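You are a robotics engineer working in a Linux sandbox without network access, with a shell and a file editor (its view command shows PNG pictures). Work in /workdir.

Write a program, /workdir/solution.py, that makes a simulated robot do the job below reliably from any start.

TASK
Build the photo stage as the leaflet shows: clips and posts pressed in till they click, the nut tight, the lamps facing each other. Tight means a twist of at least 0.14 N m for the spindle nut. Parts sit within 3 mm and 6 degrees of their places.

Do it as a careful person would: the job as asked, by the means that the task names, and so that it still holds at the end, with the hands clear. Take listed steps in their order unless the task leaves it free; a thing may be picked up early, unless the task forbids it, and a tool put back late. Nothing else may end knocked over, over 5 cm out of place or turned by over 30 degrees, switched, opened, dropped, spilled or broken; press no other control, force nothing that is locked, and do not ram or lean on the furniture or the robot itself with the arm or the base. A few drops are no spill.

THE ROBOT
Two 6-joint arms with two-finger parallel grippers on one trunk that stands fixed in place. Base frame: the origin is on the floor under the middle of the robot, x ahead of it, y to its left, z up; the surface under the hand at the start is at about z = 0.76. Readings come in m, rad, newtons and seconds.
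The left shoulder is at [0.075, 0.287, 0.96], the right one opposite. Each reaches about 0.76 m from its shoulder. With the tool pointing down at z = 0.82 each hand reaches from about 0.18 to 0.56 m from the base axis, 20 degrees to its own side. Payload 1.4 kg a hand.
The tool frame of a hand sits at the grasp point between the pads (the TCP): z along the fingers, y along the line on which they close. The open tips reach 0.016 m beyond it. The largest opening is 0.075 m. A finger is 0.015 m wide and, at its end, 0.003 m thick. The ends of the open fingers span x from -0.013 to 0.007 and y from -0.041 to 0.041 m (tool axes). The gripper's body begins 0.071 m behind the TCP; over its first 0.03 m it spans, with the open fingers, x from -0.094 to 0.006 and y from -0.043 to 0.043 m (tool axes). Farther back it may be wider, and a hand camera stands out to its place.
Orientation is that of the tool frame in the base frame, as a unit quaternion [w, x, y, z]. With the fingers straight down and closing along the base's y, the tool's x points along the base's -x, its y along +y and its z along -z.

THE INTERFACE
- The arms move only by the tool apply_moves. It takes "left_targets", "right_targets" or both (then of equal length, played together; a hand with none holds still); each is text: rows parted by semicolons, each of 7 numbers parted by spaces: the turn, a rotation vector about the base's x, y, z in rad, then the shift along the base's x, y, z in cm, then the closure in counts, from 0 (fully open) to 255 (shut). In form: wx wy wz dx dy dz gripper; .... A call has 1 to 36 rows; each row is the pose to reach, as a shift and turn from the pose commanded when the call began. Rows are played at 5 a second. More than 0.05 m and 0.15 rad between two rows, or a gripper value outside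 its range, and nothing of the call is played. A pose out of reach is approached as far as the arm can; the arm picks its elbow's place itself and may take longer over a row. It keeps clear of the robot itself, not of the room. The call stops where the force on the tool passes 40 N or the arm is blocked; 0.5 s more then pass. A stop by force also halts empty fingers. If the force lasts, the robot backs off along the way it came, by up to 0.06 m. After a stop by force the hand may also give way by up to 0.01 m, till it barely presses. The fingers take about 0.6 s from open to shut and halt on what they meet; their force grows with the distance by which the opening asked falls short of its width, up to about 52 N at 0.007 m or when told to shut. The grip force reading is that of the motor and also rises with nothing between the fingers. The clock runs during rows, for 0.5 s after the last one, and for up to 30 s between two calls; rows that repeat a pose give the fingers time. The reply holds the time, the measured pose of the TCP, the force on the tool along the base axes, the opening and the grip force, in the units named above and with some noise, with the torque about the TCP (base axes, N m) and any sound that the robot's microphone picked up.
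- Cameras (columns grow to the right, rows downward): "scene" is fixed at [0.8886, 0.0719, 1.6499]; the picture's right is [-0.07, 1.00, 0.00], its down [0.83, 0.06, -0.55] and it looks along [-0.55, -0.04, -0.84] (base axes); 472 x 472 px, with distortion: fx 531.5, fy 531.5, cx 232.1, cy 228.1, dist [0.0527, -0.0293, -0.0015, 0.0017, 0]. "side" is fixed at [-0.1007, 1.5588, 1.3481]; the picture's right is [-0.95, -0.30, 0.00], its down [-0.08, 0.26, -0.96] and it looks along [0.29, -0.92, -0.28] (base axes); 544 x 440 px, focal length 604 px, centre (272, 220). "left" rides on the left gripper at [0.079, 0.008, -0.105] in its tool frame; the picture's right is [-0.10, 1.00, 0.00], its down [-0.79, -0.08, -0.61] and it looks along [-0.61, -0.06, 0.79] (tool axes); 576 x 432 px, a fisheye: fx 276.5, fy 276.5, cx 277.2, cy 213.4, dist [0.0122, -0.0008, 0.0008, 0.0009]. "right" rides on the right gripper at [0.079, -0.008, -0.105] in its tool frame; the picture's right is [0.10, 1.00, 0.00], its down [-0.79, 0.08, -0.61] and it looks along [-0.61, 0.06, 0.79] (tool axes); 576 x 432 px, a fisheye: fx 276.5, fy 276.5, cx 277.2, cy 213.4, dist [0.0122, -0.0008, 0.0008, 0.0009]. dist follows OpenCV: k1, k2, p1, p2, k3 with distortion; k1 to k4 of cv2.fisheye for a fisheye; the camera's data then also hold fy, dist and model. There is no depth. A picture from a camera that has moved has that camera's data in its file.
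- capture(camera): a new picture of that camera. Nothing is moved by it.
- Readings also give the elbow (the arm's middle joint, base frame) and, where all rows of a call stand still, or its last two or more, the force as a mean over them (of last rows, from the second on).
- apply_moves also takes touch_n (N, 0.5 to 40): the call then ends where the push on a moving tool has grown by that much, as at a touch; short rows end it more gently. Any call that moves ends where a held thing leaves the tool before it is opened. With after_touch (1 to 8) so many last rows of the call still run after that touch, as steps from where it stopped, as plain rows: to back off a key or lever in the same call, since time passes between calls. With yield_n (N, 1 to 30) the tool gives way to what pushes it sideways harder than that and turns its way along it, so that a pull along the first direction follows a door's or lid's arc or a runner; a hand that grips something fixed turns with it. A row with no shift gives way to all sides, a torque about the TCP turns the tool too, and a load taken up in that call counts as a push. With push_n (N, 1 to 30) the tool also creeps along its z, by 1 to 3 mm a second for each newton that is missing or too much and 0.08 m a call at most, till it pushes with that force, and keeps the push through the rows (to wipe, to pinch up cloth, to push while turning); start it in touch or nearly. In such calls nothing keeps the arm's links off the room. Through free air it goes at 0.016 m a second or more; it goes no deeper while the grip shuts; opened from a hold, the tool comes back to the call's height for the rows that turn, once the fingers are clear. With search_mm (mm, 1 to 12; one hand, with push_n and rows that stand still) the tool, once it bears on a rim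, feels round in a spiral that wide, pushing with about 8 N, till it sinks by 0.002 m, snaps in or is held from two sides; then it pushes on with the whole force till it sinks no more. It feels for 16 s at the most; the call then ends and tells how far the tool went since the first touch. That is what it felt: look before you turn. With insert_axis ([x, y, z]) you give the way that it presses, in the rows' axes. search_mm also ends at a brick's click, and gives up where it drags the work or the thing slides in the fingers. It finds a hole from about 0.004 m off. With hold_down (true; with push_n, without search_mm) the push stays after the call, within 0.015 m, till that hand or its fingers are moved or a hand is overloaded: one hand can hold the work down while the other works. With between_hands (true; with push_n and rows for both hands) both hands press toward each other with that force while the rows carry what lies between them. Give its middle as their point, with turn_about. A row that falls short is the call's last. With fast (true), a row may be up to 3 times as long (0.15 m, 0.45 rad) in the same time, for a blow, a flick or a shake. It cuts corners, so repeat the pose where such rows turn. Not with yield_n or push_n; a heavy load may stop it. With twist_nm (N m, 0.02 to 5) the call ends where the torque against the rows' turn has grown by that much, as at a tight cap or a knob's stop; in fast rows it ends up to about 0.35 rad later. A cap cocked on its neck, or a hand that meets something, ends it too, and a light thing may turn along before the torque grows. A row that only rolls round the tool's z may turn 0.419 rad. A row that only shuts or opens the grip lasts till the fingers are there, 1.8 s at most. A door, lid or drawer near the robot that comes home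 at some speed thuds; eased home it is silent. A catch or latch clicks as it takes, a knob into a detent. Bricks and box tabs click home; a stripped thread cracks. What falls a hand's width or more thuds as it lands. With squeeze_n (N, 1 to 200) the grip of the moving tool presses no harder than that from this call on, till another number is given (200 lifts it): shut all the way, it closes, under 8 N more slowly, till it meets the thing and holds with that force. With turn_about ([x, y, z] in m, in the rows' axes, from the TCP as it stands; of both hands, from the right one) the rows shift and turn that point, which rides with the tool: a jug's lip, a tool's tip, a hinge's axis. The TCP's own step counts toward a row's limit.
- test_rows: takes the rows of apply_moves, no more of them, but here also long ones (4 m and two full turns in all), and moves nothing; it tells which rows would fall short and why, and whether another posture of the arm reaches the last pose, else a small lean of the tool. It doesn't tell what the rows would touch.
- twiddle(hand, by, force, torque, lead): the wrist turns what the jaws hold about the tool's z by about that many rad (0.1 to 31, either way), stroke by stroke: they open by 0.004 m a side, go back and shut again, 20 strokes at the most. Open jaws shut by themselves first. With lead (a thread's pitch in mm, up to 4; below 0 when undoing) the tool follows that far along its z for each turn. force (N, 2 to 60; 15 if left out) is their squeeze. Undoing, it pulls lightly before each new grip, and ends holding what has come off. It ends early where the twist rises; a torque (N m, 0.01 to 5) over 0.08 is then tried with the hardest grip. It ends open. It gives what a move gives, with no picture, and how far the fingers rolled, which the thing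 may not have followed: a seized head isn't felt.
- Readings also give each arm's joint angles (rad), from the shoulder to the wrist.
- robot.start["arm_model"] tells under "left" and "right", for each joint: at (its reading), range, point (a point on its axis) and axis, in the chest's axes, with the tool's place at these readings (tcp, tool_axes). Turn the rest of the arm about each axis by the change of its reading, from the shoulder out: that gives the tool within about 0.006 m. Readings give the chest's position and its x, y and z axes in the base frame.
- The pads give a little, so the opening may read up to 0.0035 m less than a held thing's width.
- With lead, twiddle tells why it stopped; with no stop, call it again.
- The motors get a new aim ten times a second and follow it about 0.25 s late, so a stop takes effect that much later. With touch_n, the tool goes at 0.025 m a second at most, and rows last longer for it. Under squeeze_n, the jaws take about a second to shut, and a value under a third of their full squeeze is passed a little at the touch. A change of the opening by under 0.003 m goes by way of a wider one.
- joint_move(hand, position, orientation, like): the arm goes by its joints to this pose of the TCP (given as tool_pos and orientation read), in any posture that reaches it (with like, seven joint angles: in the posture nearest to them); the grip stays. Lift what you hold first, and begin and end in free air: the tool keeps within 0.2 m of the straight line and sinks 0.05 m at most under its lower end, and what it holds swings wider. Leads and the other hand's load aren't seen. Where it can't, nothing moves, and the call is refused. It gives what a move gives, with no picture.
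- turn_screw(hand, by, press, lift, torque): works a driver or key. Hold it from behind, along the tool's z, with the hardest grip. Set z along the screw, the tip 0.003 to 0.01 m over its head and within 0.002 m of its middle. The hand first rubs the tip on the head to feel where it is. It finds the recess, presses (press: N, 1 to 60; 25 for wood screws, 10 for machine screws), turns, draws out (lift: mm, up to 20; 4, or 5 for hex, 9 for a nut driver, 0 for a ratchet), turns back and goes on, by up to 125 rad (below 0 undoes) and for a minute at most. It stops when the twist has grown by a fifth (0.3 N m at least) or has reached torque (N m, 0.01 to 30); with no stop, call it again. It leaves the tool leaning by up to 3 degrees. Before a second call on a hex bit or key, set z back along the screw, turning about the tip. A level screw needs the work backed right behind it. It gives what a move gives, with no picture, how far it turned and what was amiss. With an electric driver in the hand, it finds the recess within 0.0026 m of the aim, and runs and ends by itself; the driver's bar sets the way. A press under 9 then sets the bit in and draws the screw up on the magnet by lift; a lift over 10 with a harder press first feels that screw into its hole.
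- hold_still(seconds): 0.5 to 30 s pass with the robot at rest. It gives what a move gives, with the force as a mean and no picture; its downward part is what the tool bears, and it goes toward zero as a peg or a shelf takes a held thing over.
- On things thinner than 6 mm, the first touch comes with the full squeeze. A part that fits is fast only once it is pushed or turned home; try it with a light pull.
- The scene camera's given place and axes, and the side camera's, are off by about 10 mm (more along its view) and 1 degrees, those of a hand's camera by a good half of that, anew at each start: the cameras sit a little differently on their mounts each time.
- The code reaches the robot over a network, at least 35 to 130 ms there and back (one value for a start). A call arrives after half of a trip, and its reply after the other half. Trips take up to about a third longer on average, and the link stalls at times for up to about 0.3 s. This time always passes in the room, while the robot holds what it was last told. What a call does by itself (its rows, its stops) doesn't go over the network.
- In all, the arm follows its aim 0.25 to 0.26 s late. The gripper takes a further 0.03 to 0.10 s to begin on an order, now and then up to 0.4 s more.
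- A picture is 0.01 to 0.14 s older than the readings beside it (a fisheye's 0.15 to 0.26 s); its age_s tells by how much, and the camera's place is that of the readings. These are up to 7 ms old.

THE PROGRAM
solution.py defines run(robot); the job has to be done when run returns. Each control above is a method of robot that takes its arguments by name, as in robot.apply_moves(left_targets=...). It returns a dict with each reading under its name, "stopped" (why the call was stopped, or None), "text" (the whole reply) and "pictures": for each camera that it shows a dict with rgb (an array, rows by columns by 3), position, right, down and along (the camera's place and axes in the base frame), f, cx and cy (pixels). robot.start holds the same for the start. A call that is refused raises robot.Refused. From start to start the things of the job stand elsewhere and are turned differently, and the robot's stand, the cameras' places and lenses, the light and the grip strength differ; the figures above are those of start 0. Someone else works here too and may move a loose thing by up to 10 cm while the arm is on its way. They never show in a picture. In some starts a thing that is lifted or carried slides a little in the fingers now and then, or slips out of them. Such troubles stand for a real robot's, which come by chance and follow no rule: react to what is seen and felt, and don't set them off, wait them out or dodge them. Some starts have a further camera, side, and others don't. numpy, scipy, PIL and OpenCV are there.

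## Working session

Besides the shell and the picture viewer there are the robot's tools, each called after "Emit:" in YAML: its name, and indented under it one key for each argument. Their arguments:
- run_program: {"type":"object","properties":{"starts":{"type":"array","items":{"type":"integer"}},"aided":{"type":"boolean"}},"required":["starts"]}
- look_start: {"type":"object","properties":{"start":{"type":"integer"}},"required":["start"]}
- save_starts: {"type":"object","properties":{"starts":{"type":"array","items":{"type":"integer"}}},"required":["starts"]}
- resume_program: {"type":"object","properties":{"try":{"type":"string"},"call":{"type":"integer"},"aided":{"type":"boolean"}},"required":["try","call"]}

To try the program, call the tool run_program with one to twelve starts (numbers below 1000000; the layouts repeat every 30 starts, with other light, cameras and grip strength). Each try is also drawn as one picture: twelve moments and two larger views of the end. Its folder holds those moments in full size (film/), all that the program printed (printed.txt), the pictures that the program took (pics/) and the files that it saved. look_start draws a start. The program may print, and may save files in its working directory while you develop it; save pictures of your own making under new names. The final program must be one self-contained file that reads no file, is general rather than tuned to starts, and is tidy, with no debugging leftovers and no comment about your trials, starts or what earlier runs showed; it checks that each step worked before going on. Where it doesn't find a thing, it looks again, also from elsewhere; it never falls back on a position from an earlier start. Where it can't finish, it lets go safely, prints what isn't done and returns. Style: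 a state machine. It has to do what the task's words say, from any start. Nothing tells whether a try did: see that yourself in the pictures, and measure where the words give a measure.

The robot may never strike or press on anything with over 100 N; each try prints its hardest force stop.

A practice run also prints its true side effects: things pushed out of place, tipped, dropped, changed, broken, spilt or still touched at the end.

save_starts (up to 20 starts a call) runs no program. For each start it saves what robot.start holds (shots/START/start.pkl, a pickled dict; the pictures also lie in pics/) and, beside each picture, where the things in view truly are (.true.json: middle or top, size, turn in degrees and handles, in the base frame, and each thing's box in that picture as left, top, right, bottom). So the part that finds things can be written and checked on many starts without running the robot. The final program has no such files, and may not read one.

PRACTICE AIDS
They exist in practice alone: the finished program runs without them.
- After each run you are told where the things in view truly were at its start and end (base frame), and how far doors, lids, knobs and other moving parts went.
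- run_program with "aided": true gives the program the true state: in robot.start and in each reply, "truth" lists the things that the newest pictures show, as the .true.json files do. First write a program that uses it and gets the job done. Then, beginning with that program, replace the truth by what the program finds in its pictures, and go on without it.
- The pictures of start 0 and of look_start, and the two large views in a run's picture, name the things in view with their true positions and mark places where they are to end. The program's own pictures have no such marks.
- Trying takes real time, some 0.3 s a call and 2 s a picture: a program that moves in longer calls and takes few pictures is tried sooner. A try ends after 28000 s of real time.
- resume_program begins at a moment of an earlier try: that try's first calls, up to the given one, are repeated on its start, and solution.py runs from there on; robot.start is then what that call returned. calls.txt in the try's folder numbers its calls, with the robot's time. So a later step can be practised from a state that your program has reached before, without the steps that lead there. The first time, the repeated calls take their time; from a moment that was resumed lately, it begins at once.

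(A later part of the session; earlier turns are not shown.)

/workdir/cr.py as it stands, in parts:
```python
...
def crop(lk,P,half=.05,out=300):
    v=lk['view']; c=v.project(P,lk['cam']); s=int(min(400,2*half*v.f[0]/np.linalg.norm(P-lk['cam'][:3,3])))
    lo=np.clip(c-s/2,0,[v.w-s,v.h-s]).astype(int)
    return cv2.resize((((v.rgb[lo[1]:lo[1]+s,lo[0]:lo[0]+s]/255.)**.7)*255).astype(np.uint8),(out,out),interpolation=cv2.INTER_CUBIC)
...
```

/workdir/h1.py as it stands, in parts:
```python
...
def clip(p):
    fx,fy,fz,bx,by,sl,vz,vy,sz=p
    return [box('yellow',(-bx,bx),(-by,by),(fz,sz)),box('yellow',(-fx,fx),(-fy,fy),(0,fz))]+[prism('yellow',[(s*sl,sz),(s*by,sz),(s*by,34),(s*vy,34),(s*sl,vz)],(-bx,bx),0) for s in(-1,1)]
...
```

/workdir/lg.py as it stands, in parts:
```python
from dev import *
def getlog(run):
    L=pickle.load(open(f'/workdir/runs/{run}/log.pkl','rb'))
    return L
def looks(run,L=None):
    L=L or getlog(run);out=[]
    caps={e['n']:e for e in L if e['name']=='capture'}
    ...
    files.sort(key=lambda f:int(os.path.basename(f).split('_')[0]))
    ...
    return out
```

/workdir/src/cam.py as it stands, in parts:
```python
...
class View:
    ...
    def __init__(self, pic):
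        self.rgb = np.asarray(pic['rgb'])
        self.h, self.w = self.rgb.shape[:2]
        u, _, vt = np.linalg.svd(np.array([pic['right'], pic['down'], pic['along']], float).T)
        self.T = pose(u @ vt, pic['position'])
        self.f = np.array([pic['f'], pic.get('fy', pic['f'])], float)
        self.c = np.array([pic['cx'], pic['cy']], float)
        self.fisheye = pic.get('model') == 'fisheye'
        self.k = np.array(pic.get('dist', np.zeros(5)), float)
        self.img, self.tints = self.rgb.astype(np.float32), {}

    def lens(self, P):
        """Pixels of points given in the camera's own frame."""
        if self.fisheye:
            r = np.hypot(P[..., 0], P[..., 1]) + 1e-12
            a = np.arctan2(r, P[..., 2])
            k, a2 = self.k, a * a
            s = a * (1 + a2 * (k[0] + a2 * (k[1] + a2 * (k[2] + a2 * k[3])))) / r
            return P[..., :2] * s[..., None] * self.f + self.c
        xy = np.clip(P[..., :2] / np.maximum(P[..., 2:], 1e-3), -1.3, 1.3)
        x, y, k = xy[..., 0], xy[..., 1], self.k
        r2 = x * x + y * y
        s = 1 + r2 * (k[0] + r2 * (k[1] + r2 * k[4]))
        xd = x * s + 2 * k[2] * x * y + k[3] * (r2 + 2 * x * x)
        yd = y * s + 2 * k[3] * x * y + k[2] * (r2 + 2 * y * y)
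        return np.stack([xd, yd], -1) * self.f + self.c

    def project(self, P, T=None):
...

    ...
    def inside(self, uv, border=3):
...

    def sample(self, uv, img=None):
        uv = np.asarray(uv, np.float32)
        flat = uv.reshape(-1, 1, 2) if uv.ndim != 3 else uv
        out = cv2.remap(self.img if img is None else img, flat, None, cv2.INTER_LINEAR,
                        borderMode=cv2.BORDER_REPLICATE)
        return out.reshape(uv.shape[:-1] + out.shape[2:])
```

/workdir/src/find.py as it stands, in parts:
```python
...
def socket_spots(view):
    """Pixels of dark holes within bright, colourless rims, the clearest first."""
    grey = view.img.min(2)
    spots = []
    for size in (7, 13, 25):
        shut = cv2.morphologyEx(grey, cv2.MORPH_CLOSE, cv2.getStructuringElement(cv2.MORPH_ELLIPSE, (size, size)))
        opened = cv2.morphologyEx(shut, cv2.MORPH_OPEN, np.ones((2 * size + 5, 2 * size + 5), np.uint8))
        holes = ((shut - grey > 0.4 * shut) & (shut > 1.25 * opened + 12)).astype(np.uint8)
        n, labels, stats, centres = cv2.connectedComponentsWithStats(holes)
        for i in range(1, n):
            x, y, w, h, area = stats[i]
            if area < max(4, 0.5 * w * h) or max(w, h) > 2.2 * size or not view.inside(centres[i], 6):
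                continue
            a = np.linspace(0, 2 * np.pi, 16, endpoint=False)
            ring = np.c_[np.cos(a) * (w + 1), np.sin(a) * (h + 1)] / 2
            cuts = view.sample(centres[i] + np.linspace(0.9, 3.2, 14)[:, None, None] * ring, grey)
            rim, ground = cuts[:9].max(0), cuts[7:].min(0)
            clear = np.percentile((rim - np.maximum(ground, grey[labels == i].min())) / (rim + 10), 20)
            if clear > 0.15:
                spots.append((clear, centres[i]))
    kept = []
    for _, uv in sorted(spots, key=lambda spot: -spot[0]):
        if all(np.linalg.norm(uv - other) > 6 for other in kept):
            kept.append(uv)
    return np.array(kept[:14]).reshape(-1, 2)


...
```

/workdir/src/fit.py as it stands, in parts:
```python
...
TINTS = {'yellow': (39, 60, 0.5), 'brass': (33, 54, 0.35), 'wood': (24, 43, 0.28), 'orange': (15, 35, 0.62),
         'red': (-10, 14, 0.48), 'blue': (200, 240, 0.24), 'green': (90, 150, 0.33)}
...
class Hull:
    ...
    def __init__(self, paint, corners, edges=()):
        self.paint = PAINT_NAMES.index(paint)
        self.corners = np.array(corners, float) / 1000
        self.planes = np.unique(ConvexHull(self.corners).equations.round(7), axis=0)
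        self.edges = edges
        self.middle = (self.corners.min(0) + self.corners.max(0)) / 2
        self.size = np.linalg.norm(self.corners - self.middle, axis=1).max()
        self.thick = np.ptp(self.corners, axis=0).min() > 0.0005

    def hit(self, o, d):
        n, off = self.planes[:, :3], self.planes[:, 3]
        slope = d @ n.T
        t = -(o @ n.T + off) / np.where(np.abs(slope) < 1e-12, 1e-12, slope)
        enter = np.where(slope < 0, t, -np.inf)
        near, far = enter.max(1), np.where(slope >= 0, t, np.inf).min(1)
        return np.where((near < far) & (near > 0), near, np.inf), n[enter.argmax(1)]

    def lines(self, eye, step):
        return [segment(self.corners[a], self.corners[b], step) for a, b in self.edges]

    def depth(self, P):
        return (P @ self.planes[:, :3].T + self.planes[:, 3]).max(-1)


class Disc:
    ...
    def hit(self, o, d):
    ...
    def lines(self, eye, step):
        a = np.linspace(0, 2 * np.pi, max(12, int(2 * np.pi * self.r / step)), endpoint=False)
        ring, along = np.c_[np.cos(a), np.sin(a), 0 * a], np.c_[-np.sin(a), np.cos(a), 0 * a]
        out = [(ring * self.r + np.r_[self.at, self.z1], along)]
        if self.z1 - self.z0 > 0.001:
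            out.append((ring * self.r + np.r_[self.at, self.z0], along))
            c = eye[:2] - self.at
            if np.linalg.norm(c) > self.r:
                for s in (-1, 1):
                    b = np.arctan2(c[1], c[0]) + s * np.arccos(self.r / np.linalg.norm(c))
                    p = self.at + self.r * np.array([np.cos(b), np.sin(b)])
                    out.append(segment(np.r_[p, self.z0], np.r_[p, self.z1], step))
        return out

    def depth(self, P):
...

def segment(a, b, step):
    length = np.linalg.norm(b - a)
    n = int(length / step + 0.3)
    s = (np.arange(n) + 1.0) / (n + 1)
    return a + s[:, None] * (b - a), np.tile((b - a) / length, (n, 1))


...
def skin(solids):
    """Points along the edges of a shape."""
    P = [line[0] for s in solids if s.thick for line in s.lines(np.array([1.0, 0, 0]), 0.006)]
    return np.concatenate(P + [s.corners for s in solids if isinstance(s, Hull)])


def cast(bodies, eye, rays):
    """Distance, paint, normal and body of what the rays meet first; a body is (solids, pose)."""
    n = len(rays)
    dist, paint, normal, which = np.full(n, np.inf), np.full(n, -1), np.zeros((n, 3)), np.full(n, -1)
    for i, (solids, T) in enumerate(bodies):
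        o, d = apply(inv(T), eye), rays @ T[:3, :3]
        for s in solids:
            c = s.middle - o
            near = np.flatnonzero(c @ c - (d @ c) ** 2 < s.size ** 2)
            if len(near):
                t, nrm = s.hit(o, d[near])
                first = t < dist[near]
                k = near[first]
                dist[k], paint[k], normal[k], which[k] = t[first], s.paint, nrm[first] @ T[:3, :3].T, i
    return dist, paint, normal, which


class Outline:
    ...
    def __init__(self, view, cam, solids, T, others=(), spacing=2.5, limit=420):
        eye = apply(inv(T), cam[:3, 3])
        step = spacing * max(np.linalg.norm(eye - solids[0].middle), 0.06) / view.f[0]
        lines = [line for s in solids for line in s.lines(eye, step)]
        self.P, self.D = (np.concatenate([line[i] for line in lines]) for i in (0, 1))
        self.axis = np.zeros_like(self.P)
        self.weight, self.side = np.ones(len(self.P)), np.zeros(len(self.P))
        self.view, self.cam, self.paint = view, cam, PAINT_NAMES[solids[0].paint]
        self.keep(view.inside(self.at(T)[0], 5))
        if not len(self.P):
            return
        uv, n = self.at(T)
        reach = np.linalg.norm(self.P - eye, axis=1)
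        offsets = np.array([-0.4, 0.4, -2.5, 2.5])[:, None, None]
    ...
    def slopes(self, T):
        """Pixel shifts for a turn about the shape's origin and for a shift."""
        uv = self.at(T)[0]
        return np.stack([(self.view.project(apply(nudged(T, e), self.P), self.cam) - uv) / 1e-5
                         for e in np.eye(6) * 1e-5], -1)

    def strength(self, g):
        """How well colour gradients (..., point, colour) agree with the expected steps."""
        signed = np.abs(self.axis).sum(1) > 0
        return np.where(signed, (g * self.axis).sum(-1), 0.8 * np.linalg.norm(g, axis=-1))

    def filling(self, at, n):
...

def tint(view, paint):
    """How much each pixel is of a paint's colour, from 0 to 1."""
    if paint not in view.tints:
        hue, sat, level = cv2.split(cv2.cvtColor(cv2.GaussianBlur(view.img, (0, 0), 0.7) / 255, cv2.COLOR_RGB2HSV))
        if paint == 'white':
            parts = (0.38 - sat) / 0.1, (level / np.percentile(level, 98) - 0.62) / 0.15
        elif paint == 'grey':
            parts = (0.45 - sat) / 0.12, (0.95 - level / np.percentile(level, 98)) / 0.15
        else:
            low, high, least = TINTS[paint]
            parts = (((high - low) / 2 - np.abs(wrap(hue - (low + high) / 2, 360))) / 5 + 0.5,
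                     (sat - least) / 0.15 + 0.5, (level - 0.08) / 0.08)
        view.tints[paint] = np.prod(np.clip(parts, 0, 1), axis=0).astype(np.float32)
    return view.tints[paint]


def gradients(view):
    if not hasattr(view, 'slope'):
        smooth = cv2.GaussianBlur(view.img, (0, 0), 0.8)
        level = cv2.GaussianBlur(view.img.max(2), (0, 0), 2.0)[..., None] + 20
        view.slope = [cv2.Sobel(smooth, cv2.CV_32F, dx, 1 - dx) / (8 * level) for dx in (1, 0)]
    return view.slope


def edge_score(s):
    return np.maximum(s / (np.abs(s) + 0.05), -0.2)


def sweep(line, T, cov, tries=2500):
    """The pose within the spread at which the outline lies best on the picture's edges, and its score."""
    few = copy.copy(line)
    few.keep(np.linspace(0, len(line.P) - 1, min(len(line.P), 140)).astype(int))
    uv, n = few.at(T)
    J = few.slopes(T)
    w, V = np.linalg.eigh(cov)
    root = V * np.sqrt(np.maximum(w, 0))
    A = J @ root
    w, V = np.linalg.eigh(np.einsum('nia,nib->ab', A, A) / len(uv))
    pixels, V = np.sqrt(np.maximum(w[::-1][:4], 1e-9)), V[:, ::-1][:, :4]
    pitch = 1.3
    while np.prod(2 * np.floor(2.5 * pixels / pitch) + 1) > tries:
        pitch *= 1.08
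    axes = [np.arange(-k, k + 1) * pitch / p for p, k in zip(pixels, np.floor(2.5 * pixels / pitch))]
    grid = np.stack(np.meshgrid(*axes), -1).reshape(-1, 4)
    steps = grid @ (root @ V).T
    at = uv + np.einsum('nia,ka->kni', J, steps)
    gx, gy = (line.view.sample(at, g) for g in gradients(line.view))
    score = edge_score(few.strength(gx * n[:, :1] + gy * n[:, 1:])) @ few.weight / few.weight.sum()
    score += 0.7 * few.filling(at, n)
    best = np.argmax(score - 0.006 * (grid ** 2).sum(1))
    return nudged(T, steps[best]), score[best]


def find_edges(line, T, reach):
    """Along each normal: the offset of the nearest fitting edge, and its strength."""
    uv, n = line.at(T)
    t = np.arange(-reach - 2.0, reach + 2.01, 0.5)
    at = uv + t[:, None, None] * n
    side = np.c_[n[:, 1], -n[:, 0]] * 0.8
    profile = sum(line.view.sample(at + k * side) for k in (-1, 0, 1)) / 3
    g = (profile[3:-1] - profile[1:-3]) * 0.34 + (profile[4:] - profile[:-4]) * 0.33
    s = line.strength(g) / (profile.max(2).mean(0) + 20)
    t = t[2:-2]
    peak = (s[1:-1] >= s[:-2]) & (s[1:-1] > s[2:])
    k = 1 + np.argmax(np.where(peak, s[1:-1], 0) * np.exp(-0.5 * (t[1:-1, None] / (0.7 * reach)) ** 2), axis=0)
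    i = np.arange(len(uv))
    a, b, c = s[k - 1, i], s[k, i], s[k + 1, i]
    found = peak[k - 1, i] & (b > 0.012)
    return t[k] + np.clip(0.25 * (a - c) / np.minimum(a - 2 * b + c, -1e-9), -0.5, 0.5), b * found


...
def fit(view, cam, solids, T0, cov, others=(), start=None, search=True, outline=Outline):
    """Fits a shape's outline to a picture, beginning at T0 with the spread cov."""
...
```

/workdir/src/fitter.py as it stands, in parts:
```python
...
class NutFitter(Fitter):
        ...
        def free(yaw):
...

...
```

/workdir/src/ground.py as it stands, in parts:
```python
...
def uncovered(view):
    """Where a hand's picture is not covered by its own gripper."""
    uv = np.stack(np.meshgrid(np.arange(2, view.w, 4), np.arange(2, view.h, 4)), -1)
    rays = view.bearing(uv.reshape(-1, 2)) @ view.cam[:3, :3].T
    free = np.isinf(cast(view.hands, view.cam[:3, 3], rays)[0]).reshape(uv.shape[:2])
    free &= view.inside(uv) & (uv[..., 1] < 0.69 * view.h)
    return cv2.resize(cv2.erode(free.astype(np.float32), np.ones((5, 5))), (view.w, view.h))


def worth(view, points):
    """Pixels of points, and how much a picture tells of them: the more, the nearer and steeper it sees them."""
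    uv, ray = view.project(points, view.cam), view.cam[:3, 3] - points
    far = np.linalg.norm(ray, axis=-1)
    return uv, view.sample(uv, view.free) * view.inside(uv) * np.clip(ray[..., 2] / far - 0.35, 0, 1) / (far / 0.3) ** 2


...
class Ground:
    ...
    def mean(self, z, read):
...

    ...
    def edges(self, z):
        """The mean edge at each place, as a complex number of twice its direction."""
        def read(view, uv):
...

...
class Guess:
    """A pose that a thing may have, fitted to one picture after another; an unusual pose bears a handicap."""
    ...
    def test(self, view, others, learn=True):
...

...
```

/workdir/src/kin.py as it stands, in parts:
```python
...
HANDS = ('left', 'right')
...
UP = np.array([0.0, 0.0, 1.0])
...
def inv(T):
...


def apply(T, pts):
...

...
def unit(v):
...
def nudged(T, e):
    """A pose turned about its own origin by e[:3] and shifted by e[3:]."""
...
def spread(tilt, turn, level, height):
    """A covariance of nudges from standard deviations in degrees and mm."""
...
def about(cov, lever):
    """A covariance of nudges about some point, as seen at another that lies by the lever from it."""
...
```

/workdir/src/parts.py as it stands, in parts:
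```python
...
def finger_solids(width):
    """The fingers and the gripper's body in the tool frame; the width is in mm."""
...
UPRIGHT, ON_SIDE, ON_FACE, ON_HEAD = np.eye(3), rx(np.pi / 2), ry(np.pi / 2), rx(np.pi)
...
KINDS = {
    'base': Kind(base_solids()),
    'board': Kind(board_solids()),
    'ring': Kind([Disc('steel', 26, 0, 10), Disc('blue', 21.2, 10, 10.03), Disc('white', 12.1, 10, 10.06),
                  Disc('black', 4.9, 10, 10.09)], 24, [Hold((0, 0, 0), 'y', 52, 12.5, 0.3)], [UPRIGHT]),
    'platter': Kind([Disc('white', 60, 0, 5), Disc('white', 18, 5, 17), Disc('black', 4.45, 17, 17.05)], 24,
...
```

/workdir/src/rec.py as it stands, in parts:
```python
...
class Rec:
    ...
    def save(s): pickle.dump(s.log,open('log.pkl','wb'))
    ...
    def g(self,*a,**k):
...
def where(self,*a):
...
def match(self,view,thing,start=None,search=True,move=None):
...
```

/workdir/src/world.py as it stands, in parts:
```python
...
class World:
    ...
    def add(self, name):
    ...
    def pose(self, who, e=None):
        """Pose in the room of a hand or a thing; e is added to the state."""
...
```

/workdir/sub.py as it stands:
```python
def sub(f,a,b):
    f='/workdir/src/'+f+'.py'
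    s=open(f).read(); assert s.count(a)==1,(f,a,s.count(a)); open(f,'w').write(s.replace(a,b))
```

```bash
cd /workdir; cat > /tmp/e.py <<'E'
from sub import sub
# --- views hold only their pixels
sub('cam',"""        self.img, self.tints = self.rgb.astype(np.float32), {}
""","")
sub('cam',"""            r = np.hypot(P[..., 0], P[..., 1]) + 1e-12
            a = np.arctan2(r, P[..., 2])
            k, a2 = self.k, a * a
""","""            r = np.sqrt(P[..., 0] ** 2 + P[..., 1] ** 2) + 1e-12
            a = np.arctan2(r, P[..., 2])
            k, a2 = self.k, a * a
""")
sub('cam',"""cv2.remap(self.img if img is None else img, flat""","""cv2.remap(colours(self) if img is None else img, flat""")
sub('cam',"""        return out.reshape(uv.shape[:-1] + out.shape[2:])
""","""        return out.reshape(uv.shape[:-1] + out.shape[2:])


@functools.lru_cache(6)
def colours(view):
    return view.rgb.astype(np.float32)


@functools.lru_cache(6)
def gradients(view):
    smooth = cv2.GaussianBlur(colours(view), (0, 0), 0.8)
    level = cv2.GaussianBlur(view.rgb.max(2).astype(np.float32), (0, 0), 2.0)[..., None] + 20
    return [cv2.Sobel(smooth, cv2.CV_32F, dx, 1 - dx) / (8 * level) for dx in (1, 0)]
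""")
sub('fit','''def gradients(view):
    if not hasattr(view, 'slope'):
        smooth = cv2.GaussianBlur(view.img, (0, 0), 0.8)
        level = cv2.GaussianBlur(view.img.max(2), (0, 0), 2.0)[..., None] + 20
        view.slope = [cv2.Sobel(smooth, cv2.CV_32F, dx, 1 - dx) / (8 * level) for dx in (1, 0)]
    return view.slope


''','')
s=open('/workdir/src/fit.py').read()
a=s.index('def tint(view, paint):'); b=s.index('def edge_score')
s=s[:a]+'''@functools.lru_cache(8)
def tint(view, paint):
    """How much each pixel is of a paint's colour, from 0 to 1."""
    hue, sat, level = cv2.split(cv2.cvtColor(cv2.GaussianBlur(colours(view), (0, 0), 0.7) / 255, cv2.COLOR_RGB2HSV))
    if paint in TINTS:
        low, high, least = TINTS[paint]
        off = np.abs(hue - (low + high) / 2)
        parts = ((high - low) / 2 - np.minimum(off, 360 - off)) / 5 + 0.5, (sat - least) / 0.15 + 0.5, level / 0.08 - 1
    else:
        level /= np.percentile(level[::3, ::3], 98)
        parts = {'white': ((0.38 - sat) / 0.1, (level - 0.62) / 0.15),
                 'grey': ((0.45 - sat) / 0.12, (0.95 - level) / 0.15)}[paint]
    return np.prod(np.clip(parts, 0, 1), axis=0)


'''+s[b:]
open('/workdir/src/fit.py','w').write(s)
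sub('find',"grey = view.img.min(2)","grey = colours(view).min(2)")
# --- faster solids
sub('fit','''        n, off = self.planes[:, :3], self.planes[:, 3]
        slope = d @ n.T
        t = -(o @ n.T + off) / np.where(np.abs(slope) < 1e-12, 1e-12, slope)
        enter = np.where(slope < 0, t, -np.inf)
        near, far = enter.max(1), np.where(slope >= 0, t, np.inf).min(1)
        return np.where((near < far) & (near > 0), near, np.inf), n[enter.argmax(1)]

    def lines(self, eye, step):
        return [segment(self.corners[a], self.corners[b], step) for a, b in self.edges]

    def depth(self, P):
        return (P @ self.planes[:, :3].T + self.planes[:, 3]).max(-1)
''','''        n, off = self.planes[:, :3], self.planes[:, 3]
        slope = n @ d.T + 1e-14
        t = -(n @ o + off)[:, None] / slope
        enter = np.where(slope < 0, t, -np.inf)
        near, far = enter.max(0), np.where(slope >= 0, t, np.inf).min(0)
        return np.where((near < far) & (near > 0), near, np.inf), n[enter.argmax(0)]

    def lines(self, eye, step):
        return segments(self.corners[self.edges[:, 0]], self.corners[self.edges[:, 1]], step)

    def depth(self, P):
        return (self.planes[:, :3] @ P.reshape(-1, 3).T + self.planes[:, 3:]).max(0).reshape(P.shape[:-1])
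''')
sub('fit',"        self.edges = edges\n","        self.edges = np.array(edges, int).reshape(-1, 2)\n")
sub('fit','''        out = [(ring * self.r + np.r_[self.at, self.z1], along)]
        if self.z1 - self.z0 > 0.001:
            out.append((ring * self.r + np.r_[self.at, self.z0], along))
            c = eye[:2] - self.at
            if np.linalg.norm(c) > self.r:
                for s in (-1, 1):
                    b = np.arctan2(c[1], c[0]) + s * np.arccos(self.r / np.linalg.norm(c))
                    p = self.at + self.r * np.array([np.cos(b), np.sin(b)])
                    out.append(segment(np.r_[p, self.z0], np.r_[p, self.z1], step))
        return out
''','''        top, c, drop = np.r_[self.at, self.z1], eye[:2] - self.at, (self.z1 - self.z0) * UP
        out = [np.hstack([ring * self.r + top, along])]
        if self.thick:
            out.append(np.hstack([ring * self.r + top - drop, along]))
        if self.thick and np.linalg.norm(c) > self.r:
            b = np.arctan2(c[1], c[0]) + np.array([-1, 1]) * np.arccos(self.r / np.linalg.norm(c))
            ends = top + self.r * np.c_[np.cos(b), np.sin(b), 0 * b]
            out.append(segments(ends - drop, ends, step))
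        return np.concatenate(out)
''')
sub('fit','''def segment(a, b, step):
    length = np.linalg.norm(b - a)
    n = int(length / step + 0.3)
    s = (np.arange(n) + 1.0) / (n + 1)
    return a + s[:, None] * (b - a), np.tile((b - a) / length, (n, 1))
''','''def segments(A, B, step):
    """Points with their directions, six numbers a row, along the lines from A to B."""
    lengths = np.linalg.norm(B - A, axis=1)
    n = (lengths / step + 0.3).astype(int)
    k = np.repeat(np.arange(len(n)), n)
    s = (np.arange(len(k)) - (np.cumsum(n) - n)[k] + 1.0) / (n[k] + 1)
    return np.hstack([A[k] + s[:, None] * (B - A)[k], ((B - A) / lengths[:, None])[k]])
''')
sub('fit',"P = [line[0] for s in solids if s.thick for line in s.lines(np.array([1.0, 0, 0]), 0.006)]","P = [s.lines(np.array([1.0, 0, 0]), 0.006)[:, :3] for s in solids if s.thick]")
sub('fit','''    for i, (solids, T) in enumerate(bodies):
        o, d = apply(inv(T), eye), rays @ T[:3, :3]
        for s in solids:
            c = s.middle - o
            near = np.flatnonzero(c @ c - (d @ c) ** 2 < s.size ** 2)
            if len(near):
                t, nrm = s.hit(o, d[near])
''','''    for i, (solids, T) in enumerate(bodies):
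        o = (eye - T[:3, 3]) @ T[:3, :3]
        c = np.array([s.middle for s in solids]) - o
        within = (c @ T[:3, :3].T @ rays.T) ** 2 > ((c * c).sum(1) - [s.size ** 2 for s in solids])[:, None]
        for s, near in zip(solids, map(np.flatnonzero, within)):
            if len(near):
                t, nrm = s.hit(o, rays[near] @ T[:3, :3])
''')
sub('fit','''        lines = [line for s in solids for line in s.lines(eye, step)]
        self.P, self.D = (np.concatenate([line[i] for line in lines]) for i in (0, 1))
''','''        self.P, self.D = np.hsplit(np.concatenate([s.lines(eye, step) for s in solids]), 2)
''')
sub('fit','''        uv = self.at(T)[0]
        return np.stack([(self.view.project(apply(nudged(T, e), self.P), self.cam) - uv) / 1e-5
                         for e in np.eye(6) * 1e-5], -1)
''','''        lever, into = self.P @ T[:3, :3].T, inv(self.cam)
        moves = np.concatenate([np.cross(np.eye(3)[:, None], lever), np.repeat(np.eye(3)[:, None], len(lever), 1)])
        at = lever + T[:3, 3]
        return (self.view.lens(apply(into, at + 1e-5 * moves)) - self.view.lens(apply(into, at))).transpose(1, 2, 0) / 1e-5
''')
sub('fit','''        signed = np.abs(self.axis).sum(1) > 0
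        return np.where(signed, (g * self.axis).sum(-1), 0.8 * np.linalg.norm(g, axis=-1))
''','''        along = np.einsum('...pc,pc->...p', g, self.axis.astype(g.dtype))
        return np.where(self.axis.any(1), along, 0.8 * np.sqrt(np.einsum('...c,...c->...', g, g)))
''')
sub('fit','''    at = uv + np.einsum('nia,ka->kni', J, steps)
    gx, gy = (line.view.sample(at, g) for g in gradients(line.view))
    score = edge_score(few.strength(gx * n[:, :1] + gy * n[:, 1:])) @ few.weight / few.weight.sum()
''','''    at, n = (uv + (steps @ J.reshape(-1, 6).T).reshape(len(steps), -1, 2)).astype(np.float32), n.astype(np.float32)
    gx, gy = (line.view.sample(at, g) * np.repeat(k[:, None], 3, 1) for g, k in zip(gradients(line.view), n.T))
    score = edge_score(few.strength(gx + gy)) @ few.weight / few.weight.sum()
''')
sub('fit',"s = line.strength(g) / (profile.max(2).mean(0) + 20)","s = line.strength(g) / (functools.reduce(np.maximum, profile.T).mean(1) + 20)")
# --- the ground
sub('ground',"    return cv2.resize(cv2.erode(free.astype(np.float32), np.ones((5, 5))), (view.w, view.h))","    return cv2.erode(free.astype(np.float32), np.ones((5, 5)))")
sub('ground','''    far = np.linalg.norm(ray, axis=-1)
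    return uv, view.sample(uv, view.free) * view.inside(uv) * np.clip(ray[..., 2] / far - 0.35, 0, 1) / (far / 0.3) ** 2
''','''    far = np.sqrt(np.einsum('...c,...c->...', ray, ray))
    return uv, view.sample(uv / 4 - 0.5, view.free) * np.clip(ray[..., 2] / far - 0.35, 0, 1) / (far / 0.3) ** 2
''')
sub('ground',"    free &= view.inside(uv) & (uv[..., 1] < 0.69 * view.h)","    free &= view.inside(uv, 4) & (uv[..., 1] < 0.69 * view.h)")
E
./py /tmp/e.py && ./py -m cProfile -o /tmp/p.out sv.py 011_start22 2>&1 | tail -20; ./py -c "
import pstats;pstats.Stats('/tmp/p.out').sort_stats('tottime').print_stats(22)" | cut -c1-150 | tail -26
```

```text
011_start22 20 review 8.2
board 10.4 [0.479  0.0689 0.7658] 2.5
  backdrop 0.4s  | s 1.02 z [-0.   -0.03  1.  ] err [-17.2  20.1   0.1] yaw 2 (true 0 tilt 2)
  post     0.7s  | s 0.67 z [-0. -0.  1.] err [  5.9 -11.9  -0.2] yaw 2 (true -90 tilt 0) | s 0.63 z [ 0.01 -0.    1.  ] err [ 4.  24.  -0.2] yaw 3 (true -90 tilt 0)
  orange   0.4s  | s 0.99 z [-0.   -0.02  1.  ] err [ 8.9 20.   0.2] yaw 92 (true -90 tilt 2)
  blue     0.4s  | s 1.29 z [-0.   -0.04  1.  ] err [ 6.  20.2  0.3] yaw 93 (true -90 tilt 3)
  platter  3.8s  | s 0.78 z [ 0.   -0.01  1.  ] err [-10.9  12.1  -0.1] yaw 1 (true -5 tilt 0)
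  plinth   1.8s  | s 1.29 z [ 0. -0.  1.] err [ 7.1 16.6  0.6] yaw 3 (true 82 tilt 0)
  ring     1.8s  | s 0.63 z [0. 0. 1.] err [-12.4  20.6  -0.5] yaw 0 (true -110 tilt 0)
  clip     12.6s  | s 1.08 z [-0.07  0.01  1.  ] err [ 7.7 27.9  2.9] yaw 93 (true 91 tilt 0) | s 1.01 z [-0. -0.  1.] err [-1.8 26.8  0. ] yaw -14 (true 163 tilt 0)
  nut      1.6s  | s 1.22 z [-0. -0.  1.] err [ 6.5 12.6  0.1] yaw -2 (true -24 tilt 0)
  lamp     15.6s  | s 0.61 z [ 0.01 -0.1   0.99] err [13.2 16.4 -1.8] yaw -134 (true -137 tilt 7) | s 0.50 z [ 0. -0.  1.] err [ 2.8 13.5  0. ] yaw -22 (true -25 tilt 0)
maxrss 358

   ncalls  tottime  percall  cumtime  percall filename:lineno(function)
   186935    5.115    0.000    5.115    0.000 {method 'reduce' of 'numpy.ufunc' objects}
     3685    4.157    0.001    9.962    0.003 <string>:123(cast)
    56096    4.010    0.000    4.010    0.000 <string>:18(lens)
      198    3.230    0.016    3.230    0.016 {filter2D}
    23347    2.910    0.000    2.910    0.000 {remap}
    20376    2.361    0.000    3.358    0.000 <string>:36(hit)
    21846    1.721    0.000    1.721    0.000 {built-in method numpy._core._multiarray_umath.c_einsum}
    60520    1.439    0.000    1.470    0.000 <string>:60(apply)
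     1004    1.373    0.001   39.177    0.039 <string>:279(fit)
       86    1.160    0.013    1.160    0.013 {imread}
      998    1.133    0.001    9.024    0.009 <string>:227(sweep)
     6024    1.120    0.000    5.837    0.001 <string>:252(find_edges)
     3012    1.071    0.000   16.710    0.006 <string>:143(__init__)
        1    0.905    0.905    6.048    6.048 <string>:90(racks)
    13920    0.731    0.000    1.457    0.000 <string>:93(segments)
      450    0.726    0.002    0.726    0.002 {GaussianBlur}
    27554    0.685    0.000    0.685    0.000 {method 'argmax' of 'numpy.ndarray' objects}
     3066    0.678    0.000    0.849    0.000 <string>:37(bearing)
      780    0.603    0.001    3.095    0.004 <string>:19(worth)
      128    0.567    0.004    2.545    0.020 <string>:76(gradients)
```

```bash
cd /workdir; cat cr.py; ./py cr.py 011_start24 lamp 224 246 256 268 271 288 377 401 410 421
```

```text
"""python cr.py run thing n n n ... : crops round a thing (as estimated)"""
from lg import *
def crop(lk,P,half=.05,out=300):
    v=lk['view']; c=v.project(P,lk['cam']); s=int(min(400,2*half*v.f[0]/np.linalg.norm(P-lk['cam'][:3,3])))
    lo=np.clip(c-s/2,0,[v.w-s,v.h-s]).astype(int)
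    return cv2.resize((((v.rgb[lo[1]:lo[1]+s,lo[0]:lo[0]+s]/255.)**.7)*255).astype(np.uint8),(out,out),interpolation=cv2.INTER_CUBIC)
if __name__=='__main__':
    run,name=sys.argv[1:3]; L=getlog(run); V={e['n']:e for e in looks(run,L)}; ims=[]
    for n in map(int,sys.argv[3:]):
        m=[e for e in L if e.get('kind')=='match' and e['thing']==name and e['view']==n]
        P=apply(m[0]['T0'],KINDS[name].middle)
        ims.append((str(n),crop(V[n],P)))
    save('cr',ims,4,300,300)
```

View /workdir/v/cr.png

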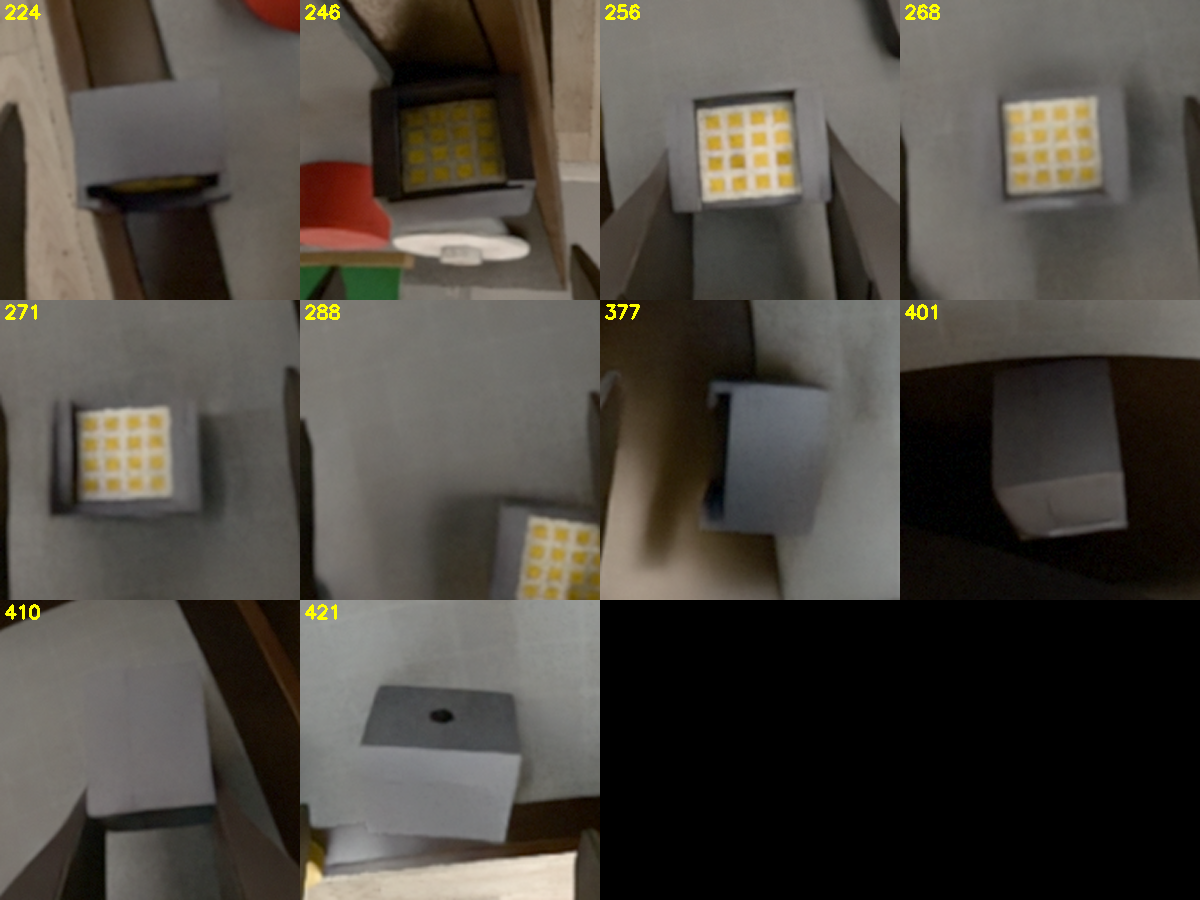

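```bash
cd /workdir; cat > /tmp/e.py <<'E'
from sub import sub
sub('parts','''def filter_solids(paint):''','''class Mark:
    """Spots on one face of a part (mm) that are yellower, or else darker, than the plain spots beside them."""

    def __init__(self, normal, spots, plain, dark):
        self.normal, self.count, self.dark = np.array(normal), len(spots), dark
        self.points = np.array(spots + plain) / 1000

    def evidence(self, view, T, bodies):
        """Up to 1 where the mark shows at the pose T, down to -1 where it ought to and does not."""
        P, eye = apply(T, self.points), view.cam[:3, 3]
        uv, rays = view.project(P, view.cam), unit(P - eye)
        facing = np.clip((-rays[0] @ T[:3, :3] @ self.normal - 0.25) / 0.3, 0, 1)
        seen = facing and view.inside(uv) & (cast(bodies, eye, rays)[0] > np.linalg.norm(P - eye, axis=1) - 0.002)
        if not facing or not (seen[:self.count].any() and seen[self.count:].any()):
            return 0.0
        rgb = view.sample(uv)
        level = rgb.max(1) + 10
        spots, plain = (np.c_[level, (rgb[:, 0] - rgb[:, 2]) / level][k][seen[k]]
                        for k in (slice(self.count), slice(self.count, None)))
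        plain = np.median(plain, axis=0)
        contrast = np.maximum((spots[:, 1] - plain[1]) / 0.3, self.dark * (1 - spots[:, 0] / plain[0]) / 0.5)
        return facing * seen[:self.count].mean() * (2 * np.clip(np.percentile(contrast, 65), 0, 1) - 1)


def grid(xs, ys, zs):
    return list(itertools.product(xs, ys, zs))


LAMP_MARKS = [Mark((1, 0, 0), grid([11.2], range(-11, 12, 5), range(9, 31, 5)), grid([18], (-19, 19), (10, 20, 30)), 0),
              Mark((0, 0, 1), grid([13.6], range(-18, 19, 4), [36]), grid((-8, 3), (-14, 0, 14), [36]), 1),
              Mark((0, 0, -1), grid((-2, 0, 2), (-2, 0, 2), [0]), grid((-9, 9), (-10, 0, 10), [0]), 1)]


def filter_solids(paint):''')
sub('parts','''    """A sort of thing: its shape, in how many turns about z it is the same, its holds, and the ways it can lie."""

    def __init__(self, solids, turns=1, holds=(), rests=()):
        self.solids, self.holds, self.round = solids, holds, turns > 4
''','''    """A sort of thing: its shape, in how many turns about z it is the same, its holds, the ways it can lie,
    and marks that tell its faces apart."""

    def __init__(self, solids, turns=1, holds=(), rests=(), marks=()):
        self.solids, self.holds, self.round, self.marks = solids, holds, turns > 4, marks
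''')
sub('parts',"ON_FACE, ON_FACE.T, ON_HEAD]),","ON_FACE, ON_FACE.T, ON_HEAD], LAMP_MARKS),")
sub('ground','''        self.scores.append(match.score)
''','''        bodies = view.hands + others + [(self.kind.solids, match.T)]
        self.scores.append(match.score + 0.12 * sum(mark.evidence(view, match.T, bodies) for mark in self.kind.marks))
''')
E
./py /tmp/e.py; cat > lm.py <<'E'
from lg import *
K=KINDS['lamp']
FL=[pose(R,K.middle-R@K.middle) for R in Rotation.create_group('O').as_matrix().round()]
for run in sys.argv[1:]:
    L=getlog(run); V={e['n']:e for e in looks(run,L)}; done=set()
    for m in L:
        if m.get('kind')=='match' and m['thing']=='lamp' and (m['view'],m['index']) not in done and m['view'] in V:
            done.add((m['view'],m['index'])); e=V[m['view']]; v=e['view']; v.cam=m['cam']
            if m['quality']<.4: continue
            v.hands=[(finger_solids(round(e['arms'][h]['width']*1000)),e['tools'][h]) for h in HANDS]
            others=[(KINDS[t[0]].solids,t[4]) for i,t in enumerate(e['things']) if t[1] and i!=m['index']]
            S=[];E=[]
            for F in FL:
                g=Guess(K,m['T']@F,about(spread(2,4,2,2),-(m['T']@F)[:3,:3]@K.middle)); g.test(v,others); S.append(g.score)
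            S=np.array(S); k=np.argsort(-S[1:])[:2]+1
            ev=[round(mk.evidence(v,m['T'],v.hands+others+[(K.solids,m['T'])]),2) for mk in K.marks]
            print(run[4:],m['view'],e['hand'][0],str(e['things'][m['index']][2]),'d %.2f s %.2f'%(np.linalg.norm(m['T'][:3,3]-v.cam[:3,3]),m['score']),*ev,'| id %.2f'%S[0],*['%.2f(x%s z%s)'%(S[i],FL[i][:3,0].astype(int),FL[i][:3,2].astype(int)) for i in k],'<<<'*int(S[k[0]]>S[0]))
E
./py lm.py 011_start22 011_start25 011_start24 | cut -c1-150
```

```text
start22 676 l None d 0.19 s 0.46 0.0 -0.45 0.0 | id 0.32 0.48(x[ 0  0 -1] z[-1  0  0]) 0.42(x[1 0 0] z[0 0 1]) <<<
start22 685 l left d 0.15 s 0.59 0.0 -1.0 0.0 | id 0.42 0.47(x[1 0 0] z[0 0 1]) 0.41(x[ 0  0 -1] z[0 1 0]) <<<
start22 693 l left d 0.15 s 0.56 0.0 0.57 0.0 | id 0.39 0.63(x[1 0 0] z[0 0 1]) 0.39(x[ 0  0 -1] z[0 1 0]) <<<
start22 695 r left d 0.25 s 0.64 0.6 0.0 0.0 | id 0.64 0.77(x[-1  0  0] z[0 0 1]) 0.77(x[-1  0  0] z[ 0  0 -1]) <<<
start22 711 l 9 d 0.19 s 0.59 0.0 0.58 0.0 | id 0.37 0.67(x[1 0 0] z[0 0 1]) 0.40(x[ 0  0 -1] z[1 0 0]) <<<
start22 714 r None d 0.20 s 0.58 0.0 1.0 0.0 | id 0.41 0.70(x[1 0 0] z[0 0 1]) 0.55(x[ 0 -1  0] z[1 0 0]) <<<
start22 724 r right d 0.16 s 0.52 0.0 1.0 0.0 | id 0.30 0.64(x[1 0 0] z[0 0 1]) 0.51(x[ 0  0 -1] z[1 0 0]) <<<
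start22 733 r right d 0.16 s 0.53 0.0 1.0 0.0 | id 0.32 0.66(x[1 0 0] z[0 0 1]) 0.50(x[ 0  0 -1] z[1 0 0]) <<<
start22 735 l right d 0.20 s 0.63 1.0 0.0 0.0 | id 0.58 0.76(x[1 0 0] z[0 0 1]) 0.72(x[ 0  0 -1] z[-1  0  0]) <<<
start22 753 r 8 d 0.20 s 0.48 0.0 1.0 0.0 | id 0.30 0.60(x[1 0 0] z[0 0 1]) 0.46(x[ 0  0 -1] z[1 0 0]) <<<
start22 769 r 9 d 0.17 s 0.52 0.0 0.55 0.0 | id 0.54 0.66(x[ 0  0 -1] z[-1  0  0]) 0.66(x[ 0  0 -1] z[1 0 0]) <<<
start22 774 r 9 d 0.16 s 0.62 0.0 0.23 0.0 | id 0.62 0.68(x[ 0  0 -1] z[1 0 0]) 0.67(x[ 0  0 -1] z[-1  0  0]) <<<
start22 776 l 9 d 0.22 s 0.67 0.0 -0.09 0.0 | id 0.56 0.67(x[1 0 0] z[0 0 1]) 0.50(x[ 0  0 -1] z[1 0 0]) <<<
start22 812 r 9 d 0.16 s 0.62 0.0 0.11 0.0 | id 0.63 0.71(x[ 0  0 -1] z[1 0 0]) 0.69(x[ 0  0 -1] z[-1  0  0]) <<<
start22 814 l 9 d 0.22 s 0.62 0.0 -0.1 0.0 | id 0.52 0.61(x[1 0 0] z[0 0 1]) 0.51(x[ 0  0 -1] z[1 0 0]) <<<
start22 829 r 9 d 0.16 s 0.60 0.0 0.01 0.0 | id 0.57 0.65(x[ 0  0 -1] z[-1  0  0]) 0.63(x[ 0  0 -1] z[1 0 0]) <<<
start22 842 r 8 d 0.20 s 0.62 0.0 0.7 0.0 | id 0.46 0.70(x[1 0 0] z[0 0 1]) 0.61(x[ 0  0 -1] z[1 0 0]) <<<
start22 847 r 8 d 0.20 s 0.64 0.0 1.0 0.0 | id 0.47 0.76(x[1 0 0] z[0 0 1]) 0.65(x[ 0  0 -1] z[1 0 0]) <<<
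start22 849 l 8 d 0.27 s 0.66 1.0 0.03 0.0 | id 0.72 0.79(x[1 0 0] z[0 0 1]) 0.65(x[ 0  0 -1] z[1 0 0]) <<<
start25 272 l None d 0.18 s 0.46 0.7 1.0 0.0 | id 0.46 0.66(x[1 0 0] z[0 0 1]) 0.60(x[0 0 1] z[1 0 0]) <<<
start25 282 l left d 0.15 s 0.53 1.0 1.0 0.0 | id 0.64 0.78(x[1 0 0] z[0 0 1]) 0.65(x[-1  0  0] z[ 0  0 -1]) <<<
start25 292 l left d 0.14 s 0.67 1.0 -0.86 0.0 | id 0.54 0.75(x[ 0  0 -1] z[-1  0  0]) 0.69(x[1 0 0] z[0 0 1]) <<<
start25 294 r left d 0.27 s 0.66 0.8 0.0 0.0 | id 0.62 0.75(x[1 0 0] z[0 0 1]) 0.67(x[ 0  0 -1] z[1 0 0]) <<<
start25 306 l 8 d 0.18 s 0.65 1.0 0.02 0.0 | id 0.50 0.77(x[1 0 0] z[0 0 1]) 0.67(x[ 0  0 -1] z[1 0 0]) <<<
start25 311 l None d 0.19 s 0.51 0.0 -1.0 0.0 | id 0.31 0.42(x[ 0  0 -1] z[-1  0  0]) 0.41(x[1 0 0] z[0 1 0]) <<<
start25 314 l None d 0.20 s 0.58 0.0 0.24 0.0 | id 0.71 0.72(x[-1  0  0] z[ 0  0 -1]) 0.60(x[ 0  0 -1] z[1 0 0]) <<<
start25 323 l left d 0.15 s 0.64 0.0 1.0 0.0 | id 0.41 0.76(x[1 0 0] z[0 0 1]) 0.62(x[ 0  0 -1] z[1 0 0]) <<<
start25 330 l left d 0.15 s 0.60 0.0 1.0 0.0 | id 0.35 0.73(x[1 0 0] z[0 0 1]) 0.56(x[ 0  0 -1] z[-1  0  0]) <<<
start25 332 r left d 0.20 s 0.50 0.0 0.0 0.0 | id 0.56 0.56(x[1 0 0] z[0 0 1]) 0.49(x[0 1 0] z[ 0  0 -1]) 
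start25 352 l 9 d 0.20 s 0.60 0.0 1.0 0.0 | id 0.34 0.72(x[1 0 0] z[0 0 1]) 0.55(x[ 0  0 -1] z[1 0 0]) <<<
start25 368 l 8 d 0.22 s 0.62 0.0 0.5 0.0 | id 0.41 0.68(x[1 0 0] z[0 0 1]) 0.61(x[ 0  0 -1] z[1 0 0]) <<<
start25 374 l 8 d 0.21 s 0.61 0.0 0.3 0.0 | id 0.39 0.65(x[1 0 0] z[0 0 1]) 0.58(x[ 0  0 -1] z[1 0 0]) <<<
start25 376 r 8 d 0.28 s 0.61 1.0 0.17 0.0 | id 0.60 0.75(x[1 0 0] z[0 0 1]) 0.66(x[ 0  0 -1] z[1 0 0]) <<<
start25 395 l 8 d 0.21 s 0.59 0.0 0.0 0.0 | id 0.42 0.61(x[ 0  0 -1] z[1 0 0]) 0.60(x[ 0  0 -1] z[-1  0  0]) <<<
start25 410 l 9 d 0.22 s 0.43 0.0 1.0 0.0 | id 0.34 0.57(x[1 0 0] z[0 0 1]) 0.48(x[ 0  0 -1] z[-1  0  0]) <<<
start25 415 l 9 d 0.22 s 0.54 0.0 1.0 0.0 | id 0.45 0.66(x[1 0 0] z[0 0 1]) 0.60(x[ 0  0 -1] z[1 0 0]) <<<
start25 417 r 9 d 0.23 s 0.55 0.0 0.0 0.0 | id 0.48 0.54(x[1 0 0] z[0 0 1]) 0.45(x[ 0 -1  0] z[0 0 1]) <<<
start25 440 l 9 d 0.21 s 0.48 0.0 0.0 0.0 | id 0.49 0.51(x[ 0  0 -1] z[1 0 0]) 0.51(x[1 0 0] z[0 0 1]) <<<
start24 224 l None d 0.18 s 0.51 0.0 0.0 0.0 | id 0.49 0.58(x[0 0 1] z[-1  0  0]) 0.54(x[ 0 -1  0] z[ 0  0 -1]) <<<
start24 235 l None d 0.18 s 0.57 0.0 0.0 0.0 | id 0.56 0.63(x[0 0 1] z[-1  0  0]) 0.57(x[1 0 0] z[0 0 1]) <<<
start24 246 l None d 0.16 s 0.55 0.0 0.52 0.0 | id 0.62 0.77(x[0 0 1] z[-1  0  0]) 0.64(x[0 0 1] z[1 0 0]) <<<
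start24 256 l left d 0.15 s 0.41 0.0 1.0 0.0 | id 0.41 0.60(x[0 0 1] z[-1  0  0]) 0.56(x[0 0 1] z[1 0 0]) <<<
start24 268 l None d 0.20 s 0.36 0.0 1.0 0.0 | id 0.53 0.57(x[0 1 0] z[ 0  0 -1]) 0.56(x[ 0 -1  0] z[1 0 0]) <<<
start24 271 l None d 0.20 s 0.33 0.0 1.0 0.0 | id 0.28 0.72(x[0 0 1] z[-1  0  0]) 0.59(x[ 0 -1  0] z[1 0 0]) <<<
start24 377 r None d 0.20 s 0.46 0.0 1.0 0.0 | id 0.37 0.58(x[1 0 0] z[0 0 1]) 0.47(x[-1  0  0] z[ 0 -1  0]) <<<
start24 401 l None d 0.18 s 0.58 0.0 -1.0 0.0 | id 0.59 0.74(x[ 0  0 -1] z[1 0 0]) 0.74(x[ 0  0 -1] z[-1  0  0]) <<<
start24 410 l left d 0.16 s 0.36 0.0 -0.65 0.0 | id 0.34 0.48(x[0 1 0] z[1 0 0]) 0.47(x[0 1 0] z[-1  0  0]) <<<
start24 421 r None d 0.18 s 0.54 0.0 -0.8 0.0 | id 0.54 0.80(x[ 0  0 -1] z[1 0 0]) 0.51(x[ 0  0 -1] z[-1  0  0]) <<<
start24 430 r right d 0.14 s 0.54 0.0 -0.67 0.0 | id 0.49 0.78(x[ 0  0 -1] z[1 0 0]) 0.46(x[1 0 0] z[0 0 1]) <<<
start24 443 r right d 0.14 s 0.53 0.0 -0.77 0.0 | id 0.50 0.77(x[ 0  0 -1] z[1 0 0]) 0.46(x[0 0 1] z[1 0 0]) <<<
start24 445 l right d 0.29 s 0.38 -0.01 0.0 0.0 | id 0.38 0.56(x[-1  0  0] z[ 0  0 -1]) 0.56(x[-1  0  0] z[0 0 1]) <<<
start24 475 r 8 d 0.18 s 0.51 0.0 -0.78 0.0 | id 0.48 0.75(x[ 0  0 -1] z[1 0 0]) 0.46(x[ 0  0 -1] z[-1  0  0]) <<<
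start24 484 r 8 d 0.29 s 0.54 0.0 -0.9 0.0 | id 0.56 0.75(x[ 0  0 -1] z[1 0 0]) 0.63(x[ 0  0 -1] z[-1  0  0]) <<<
start24 487 r 8 d 0.16 s 0.60 0.0 -0.85 0.0 | id 0.52 0.83(x[ 0  0 -1] z[1 0 0]) 0.50(x[1 0 0] z[0 0 1]) <<<
start24 496 r right d 0.14 s 0.52 0.0 0.0 0.0 | id 0.56 0.74(x[ 0  0 -1] z[1 0 0]) 0.52(x[1 0 0] z[0 0 1]) <<<
start24 503 r right d 0.14 s 0.53 0.0 0.0 0.0 | id 0.57 0.76(x[ 0  0 -1] z[1 0 0]) 0.54(x[1 0 0] z[0 0 1]) <<<
start24 505 l right d 0.22 s 0.42 -0.39 0.0 0.0 | id 0.40 0.67(x[ 0  0 -1] z[1 0 0]) 0.57(x[-1  0  0] z[ 0  0 -1]) <<<
start24 539 r right d 0.14 s 0.53 0.0 0.0 0.0 | id 0.58 0.76(x[ 0  0 -1] z[1 0 0]) 0.53(x[1 0 0] z[0 0 1]) <<<
start24 541 l right d 0.22 s 0.49 -0.42 0.0 0.0 | id 0.40 0.77(x[ 0  0 -1] z[1 0 0]) 0.68(x[-1  0  0] z[0 0 1]) <<<
start24 641 r right d 0.14 s 0.52 0.0 0.0 0.0 | id 0.56 0.74(x[ 0  0 -1] z[1 0 0]) 0.52(x[1 0 0] z[0 0 1]) <<<
start24 643 l right d 0.22 s 0.49 -0.42 0.0 0.0 | id 0.44 0.77(x[ 0  0 -1] z[1 0 0]) 0.68(x[-1  0  0] z[0 0 1]) <<<
start24 740 r right d 0.14 s 0.51 0.0 0.0 0.0 | id 0.55 0.74(x[ 0  0 -1] z[1 0 0]) 0.52(x[1 0 0] z[0 0 1]) <<<
start24 747 r right d 0.14 s 0.53 0.0 0.0 0.0 | id 0.57 0.75(x[ 0  0 -1] z[1 0 0]) 0.53(x[1 0 0] z[0 0 1]) <<<
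start24 749 l right d 0.24 s 0.34 -0.45 0.0 0.0 | id 0.29 0.55(x[ 0  0 -1] z[1 0 0]) 0.49(x[-1  0  0] z[0 0 1]) <<<
start24 763 r right d 0.14 s 0.54 0.0 0.0 0.0 | id 0.57 0.75(x[ 0  0 -1] z[1 0 0]) 0.54(x[1 0 0] z[0 0 1]) <<<
start24 765 l right d 0.24 s 0.37 -0.41 0.0 0.0 | id 0.33 0.58(x[ 0  0 -1] z[1 0 0]) 0.53(x[-1  0  0] z[0 0 1]) <<<
start24 860 r right d 0.14 s 0.52 0.0 0.0 0.0 | id 0.56 0.73(x[ 0  0 -1] z[1 0 0]) 0.52(x[1 0 0] z[0 0 1]) <<<
start24 862 l right d 0.23 s 0.38 -0.41 0.0 0.0 | id 0.35 0.69(x[ 0  0 -1] z[1 0 0]) 0.57(x[-1  0  0] z[0 0 1]) <<<
start24 930 r right d 0.13 s 0.34 0.0 0.0 0.0 | id 0.30 0.51(x[1 0 0] z[ 0 -1  0]) 0.50(x[1 0 0] z[0 1 0]) <<<
```

```bash
cd /workdir; cat > cr2.py <<'E'
from cr import *
ims=[]
for a in sys.argv[2:]:
    run,ns=a.split(':'); L=getlog(run); V={e['n']:e for e in looks(run,L)}
    for n in map(int,ns.split(',')):
        m=[e for e in L if e.get('kind')=='match' and e['thing']==sys.argv[1] and e['view']==n]
        ims.append((run[9:]+':'+str(n),crop(V[n],apply(m[0]['T0'],KINDS[sys.argv[1]].middle),.04)))
save('cr',ims,4,300,300)
E
./py cr2.py lamp 011_start22:676,685,693,695,714,774,776,812 011_start25:292,311,314,306
```

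```text
(no output)
```

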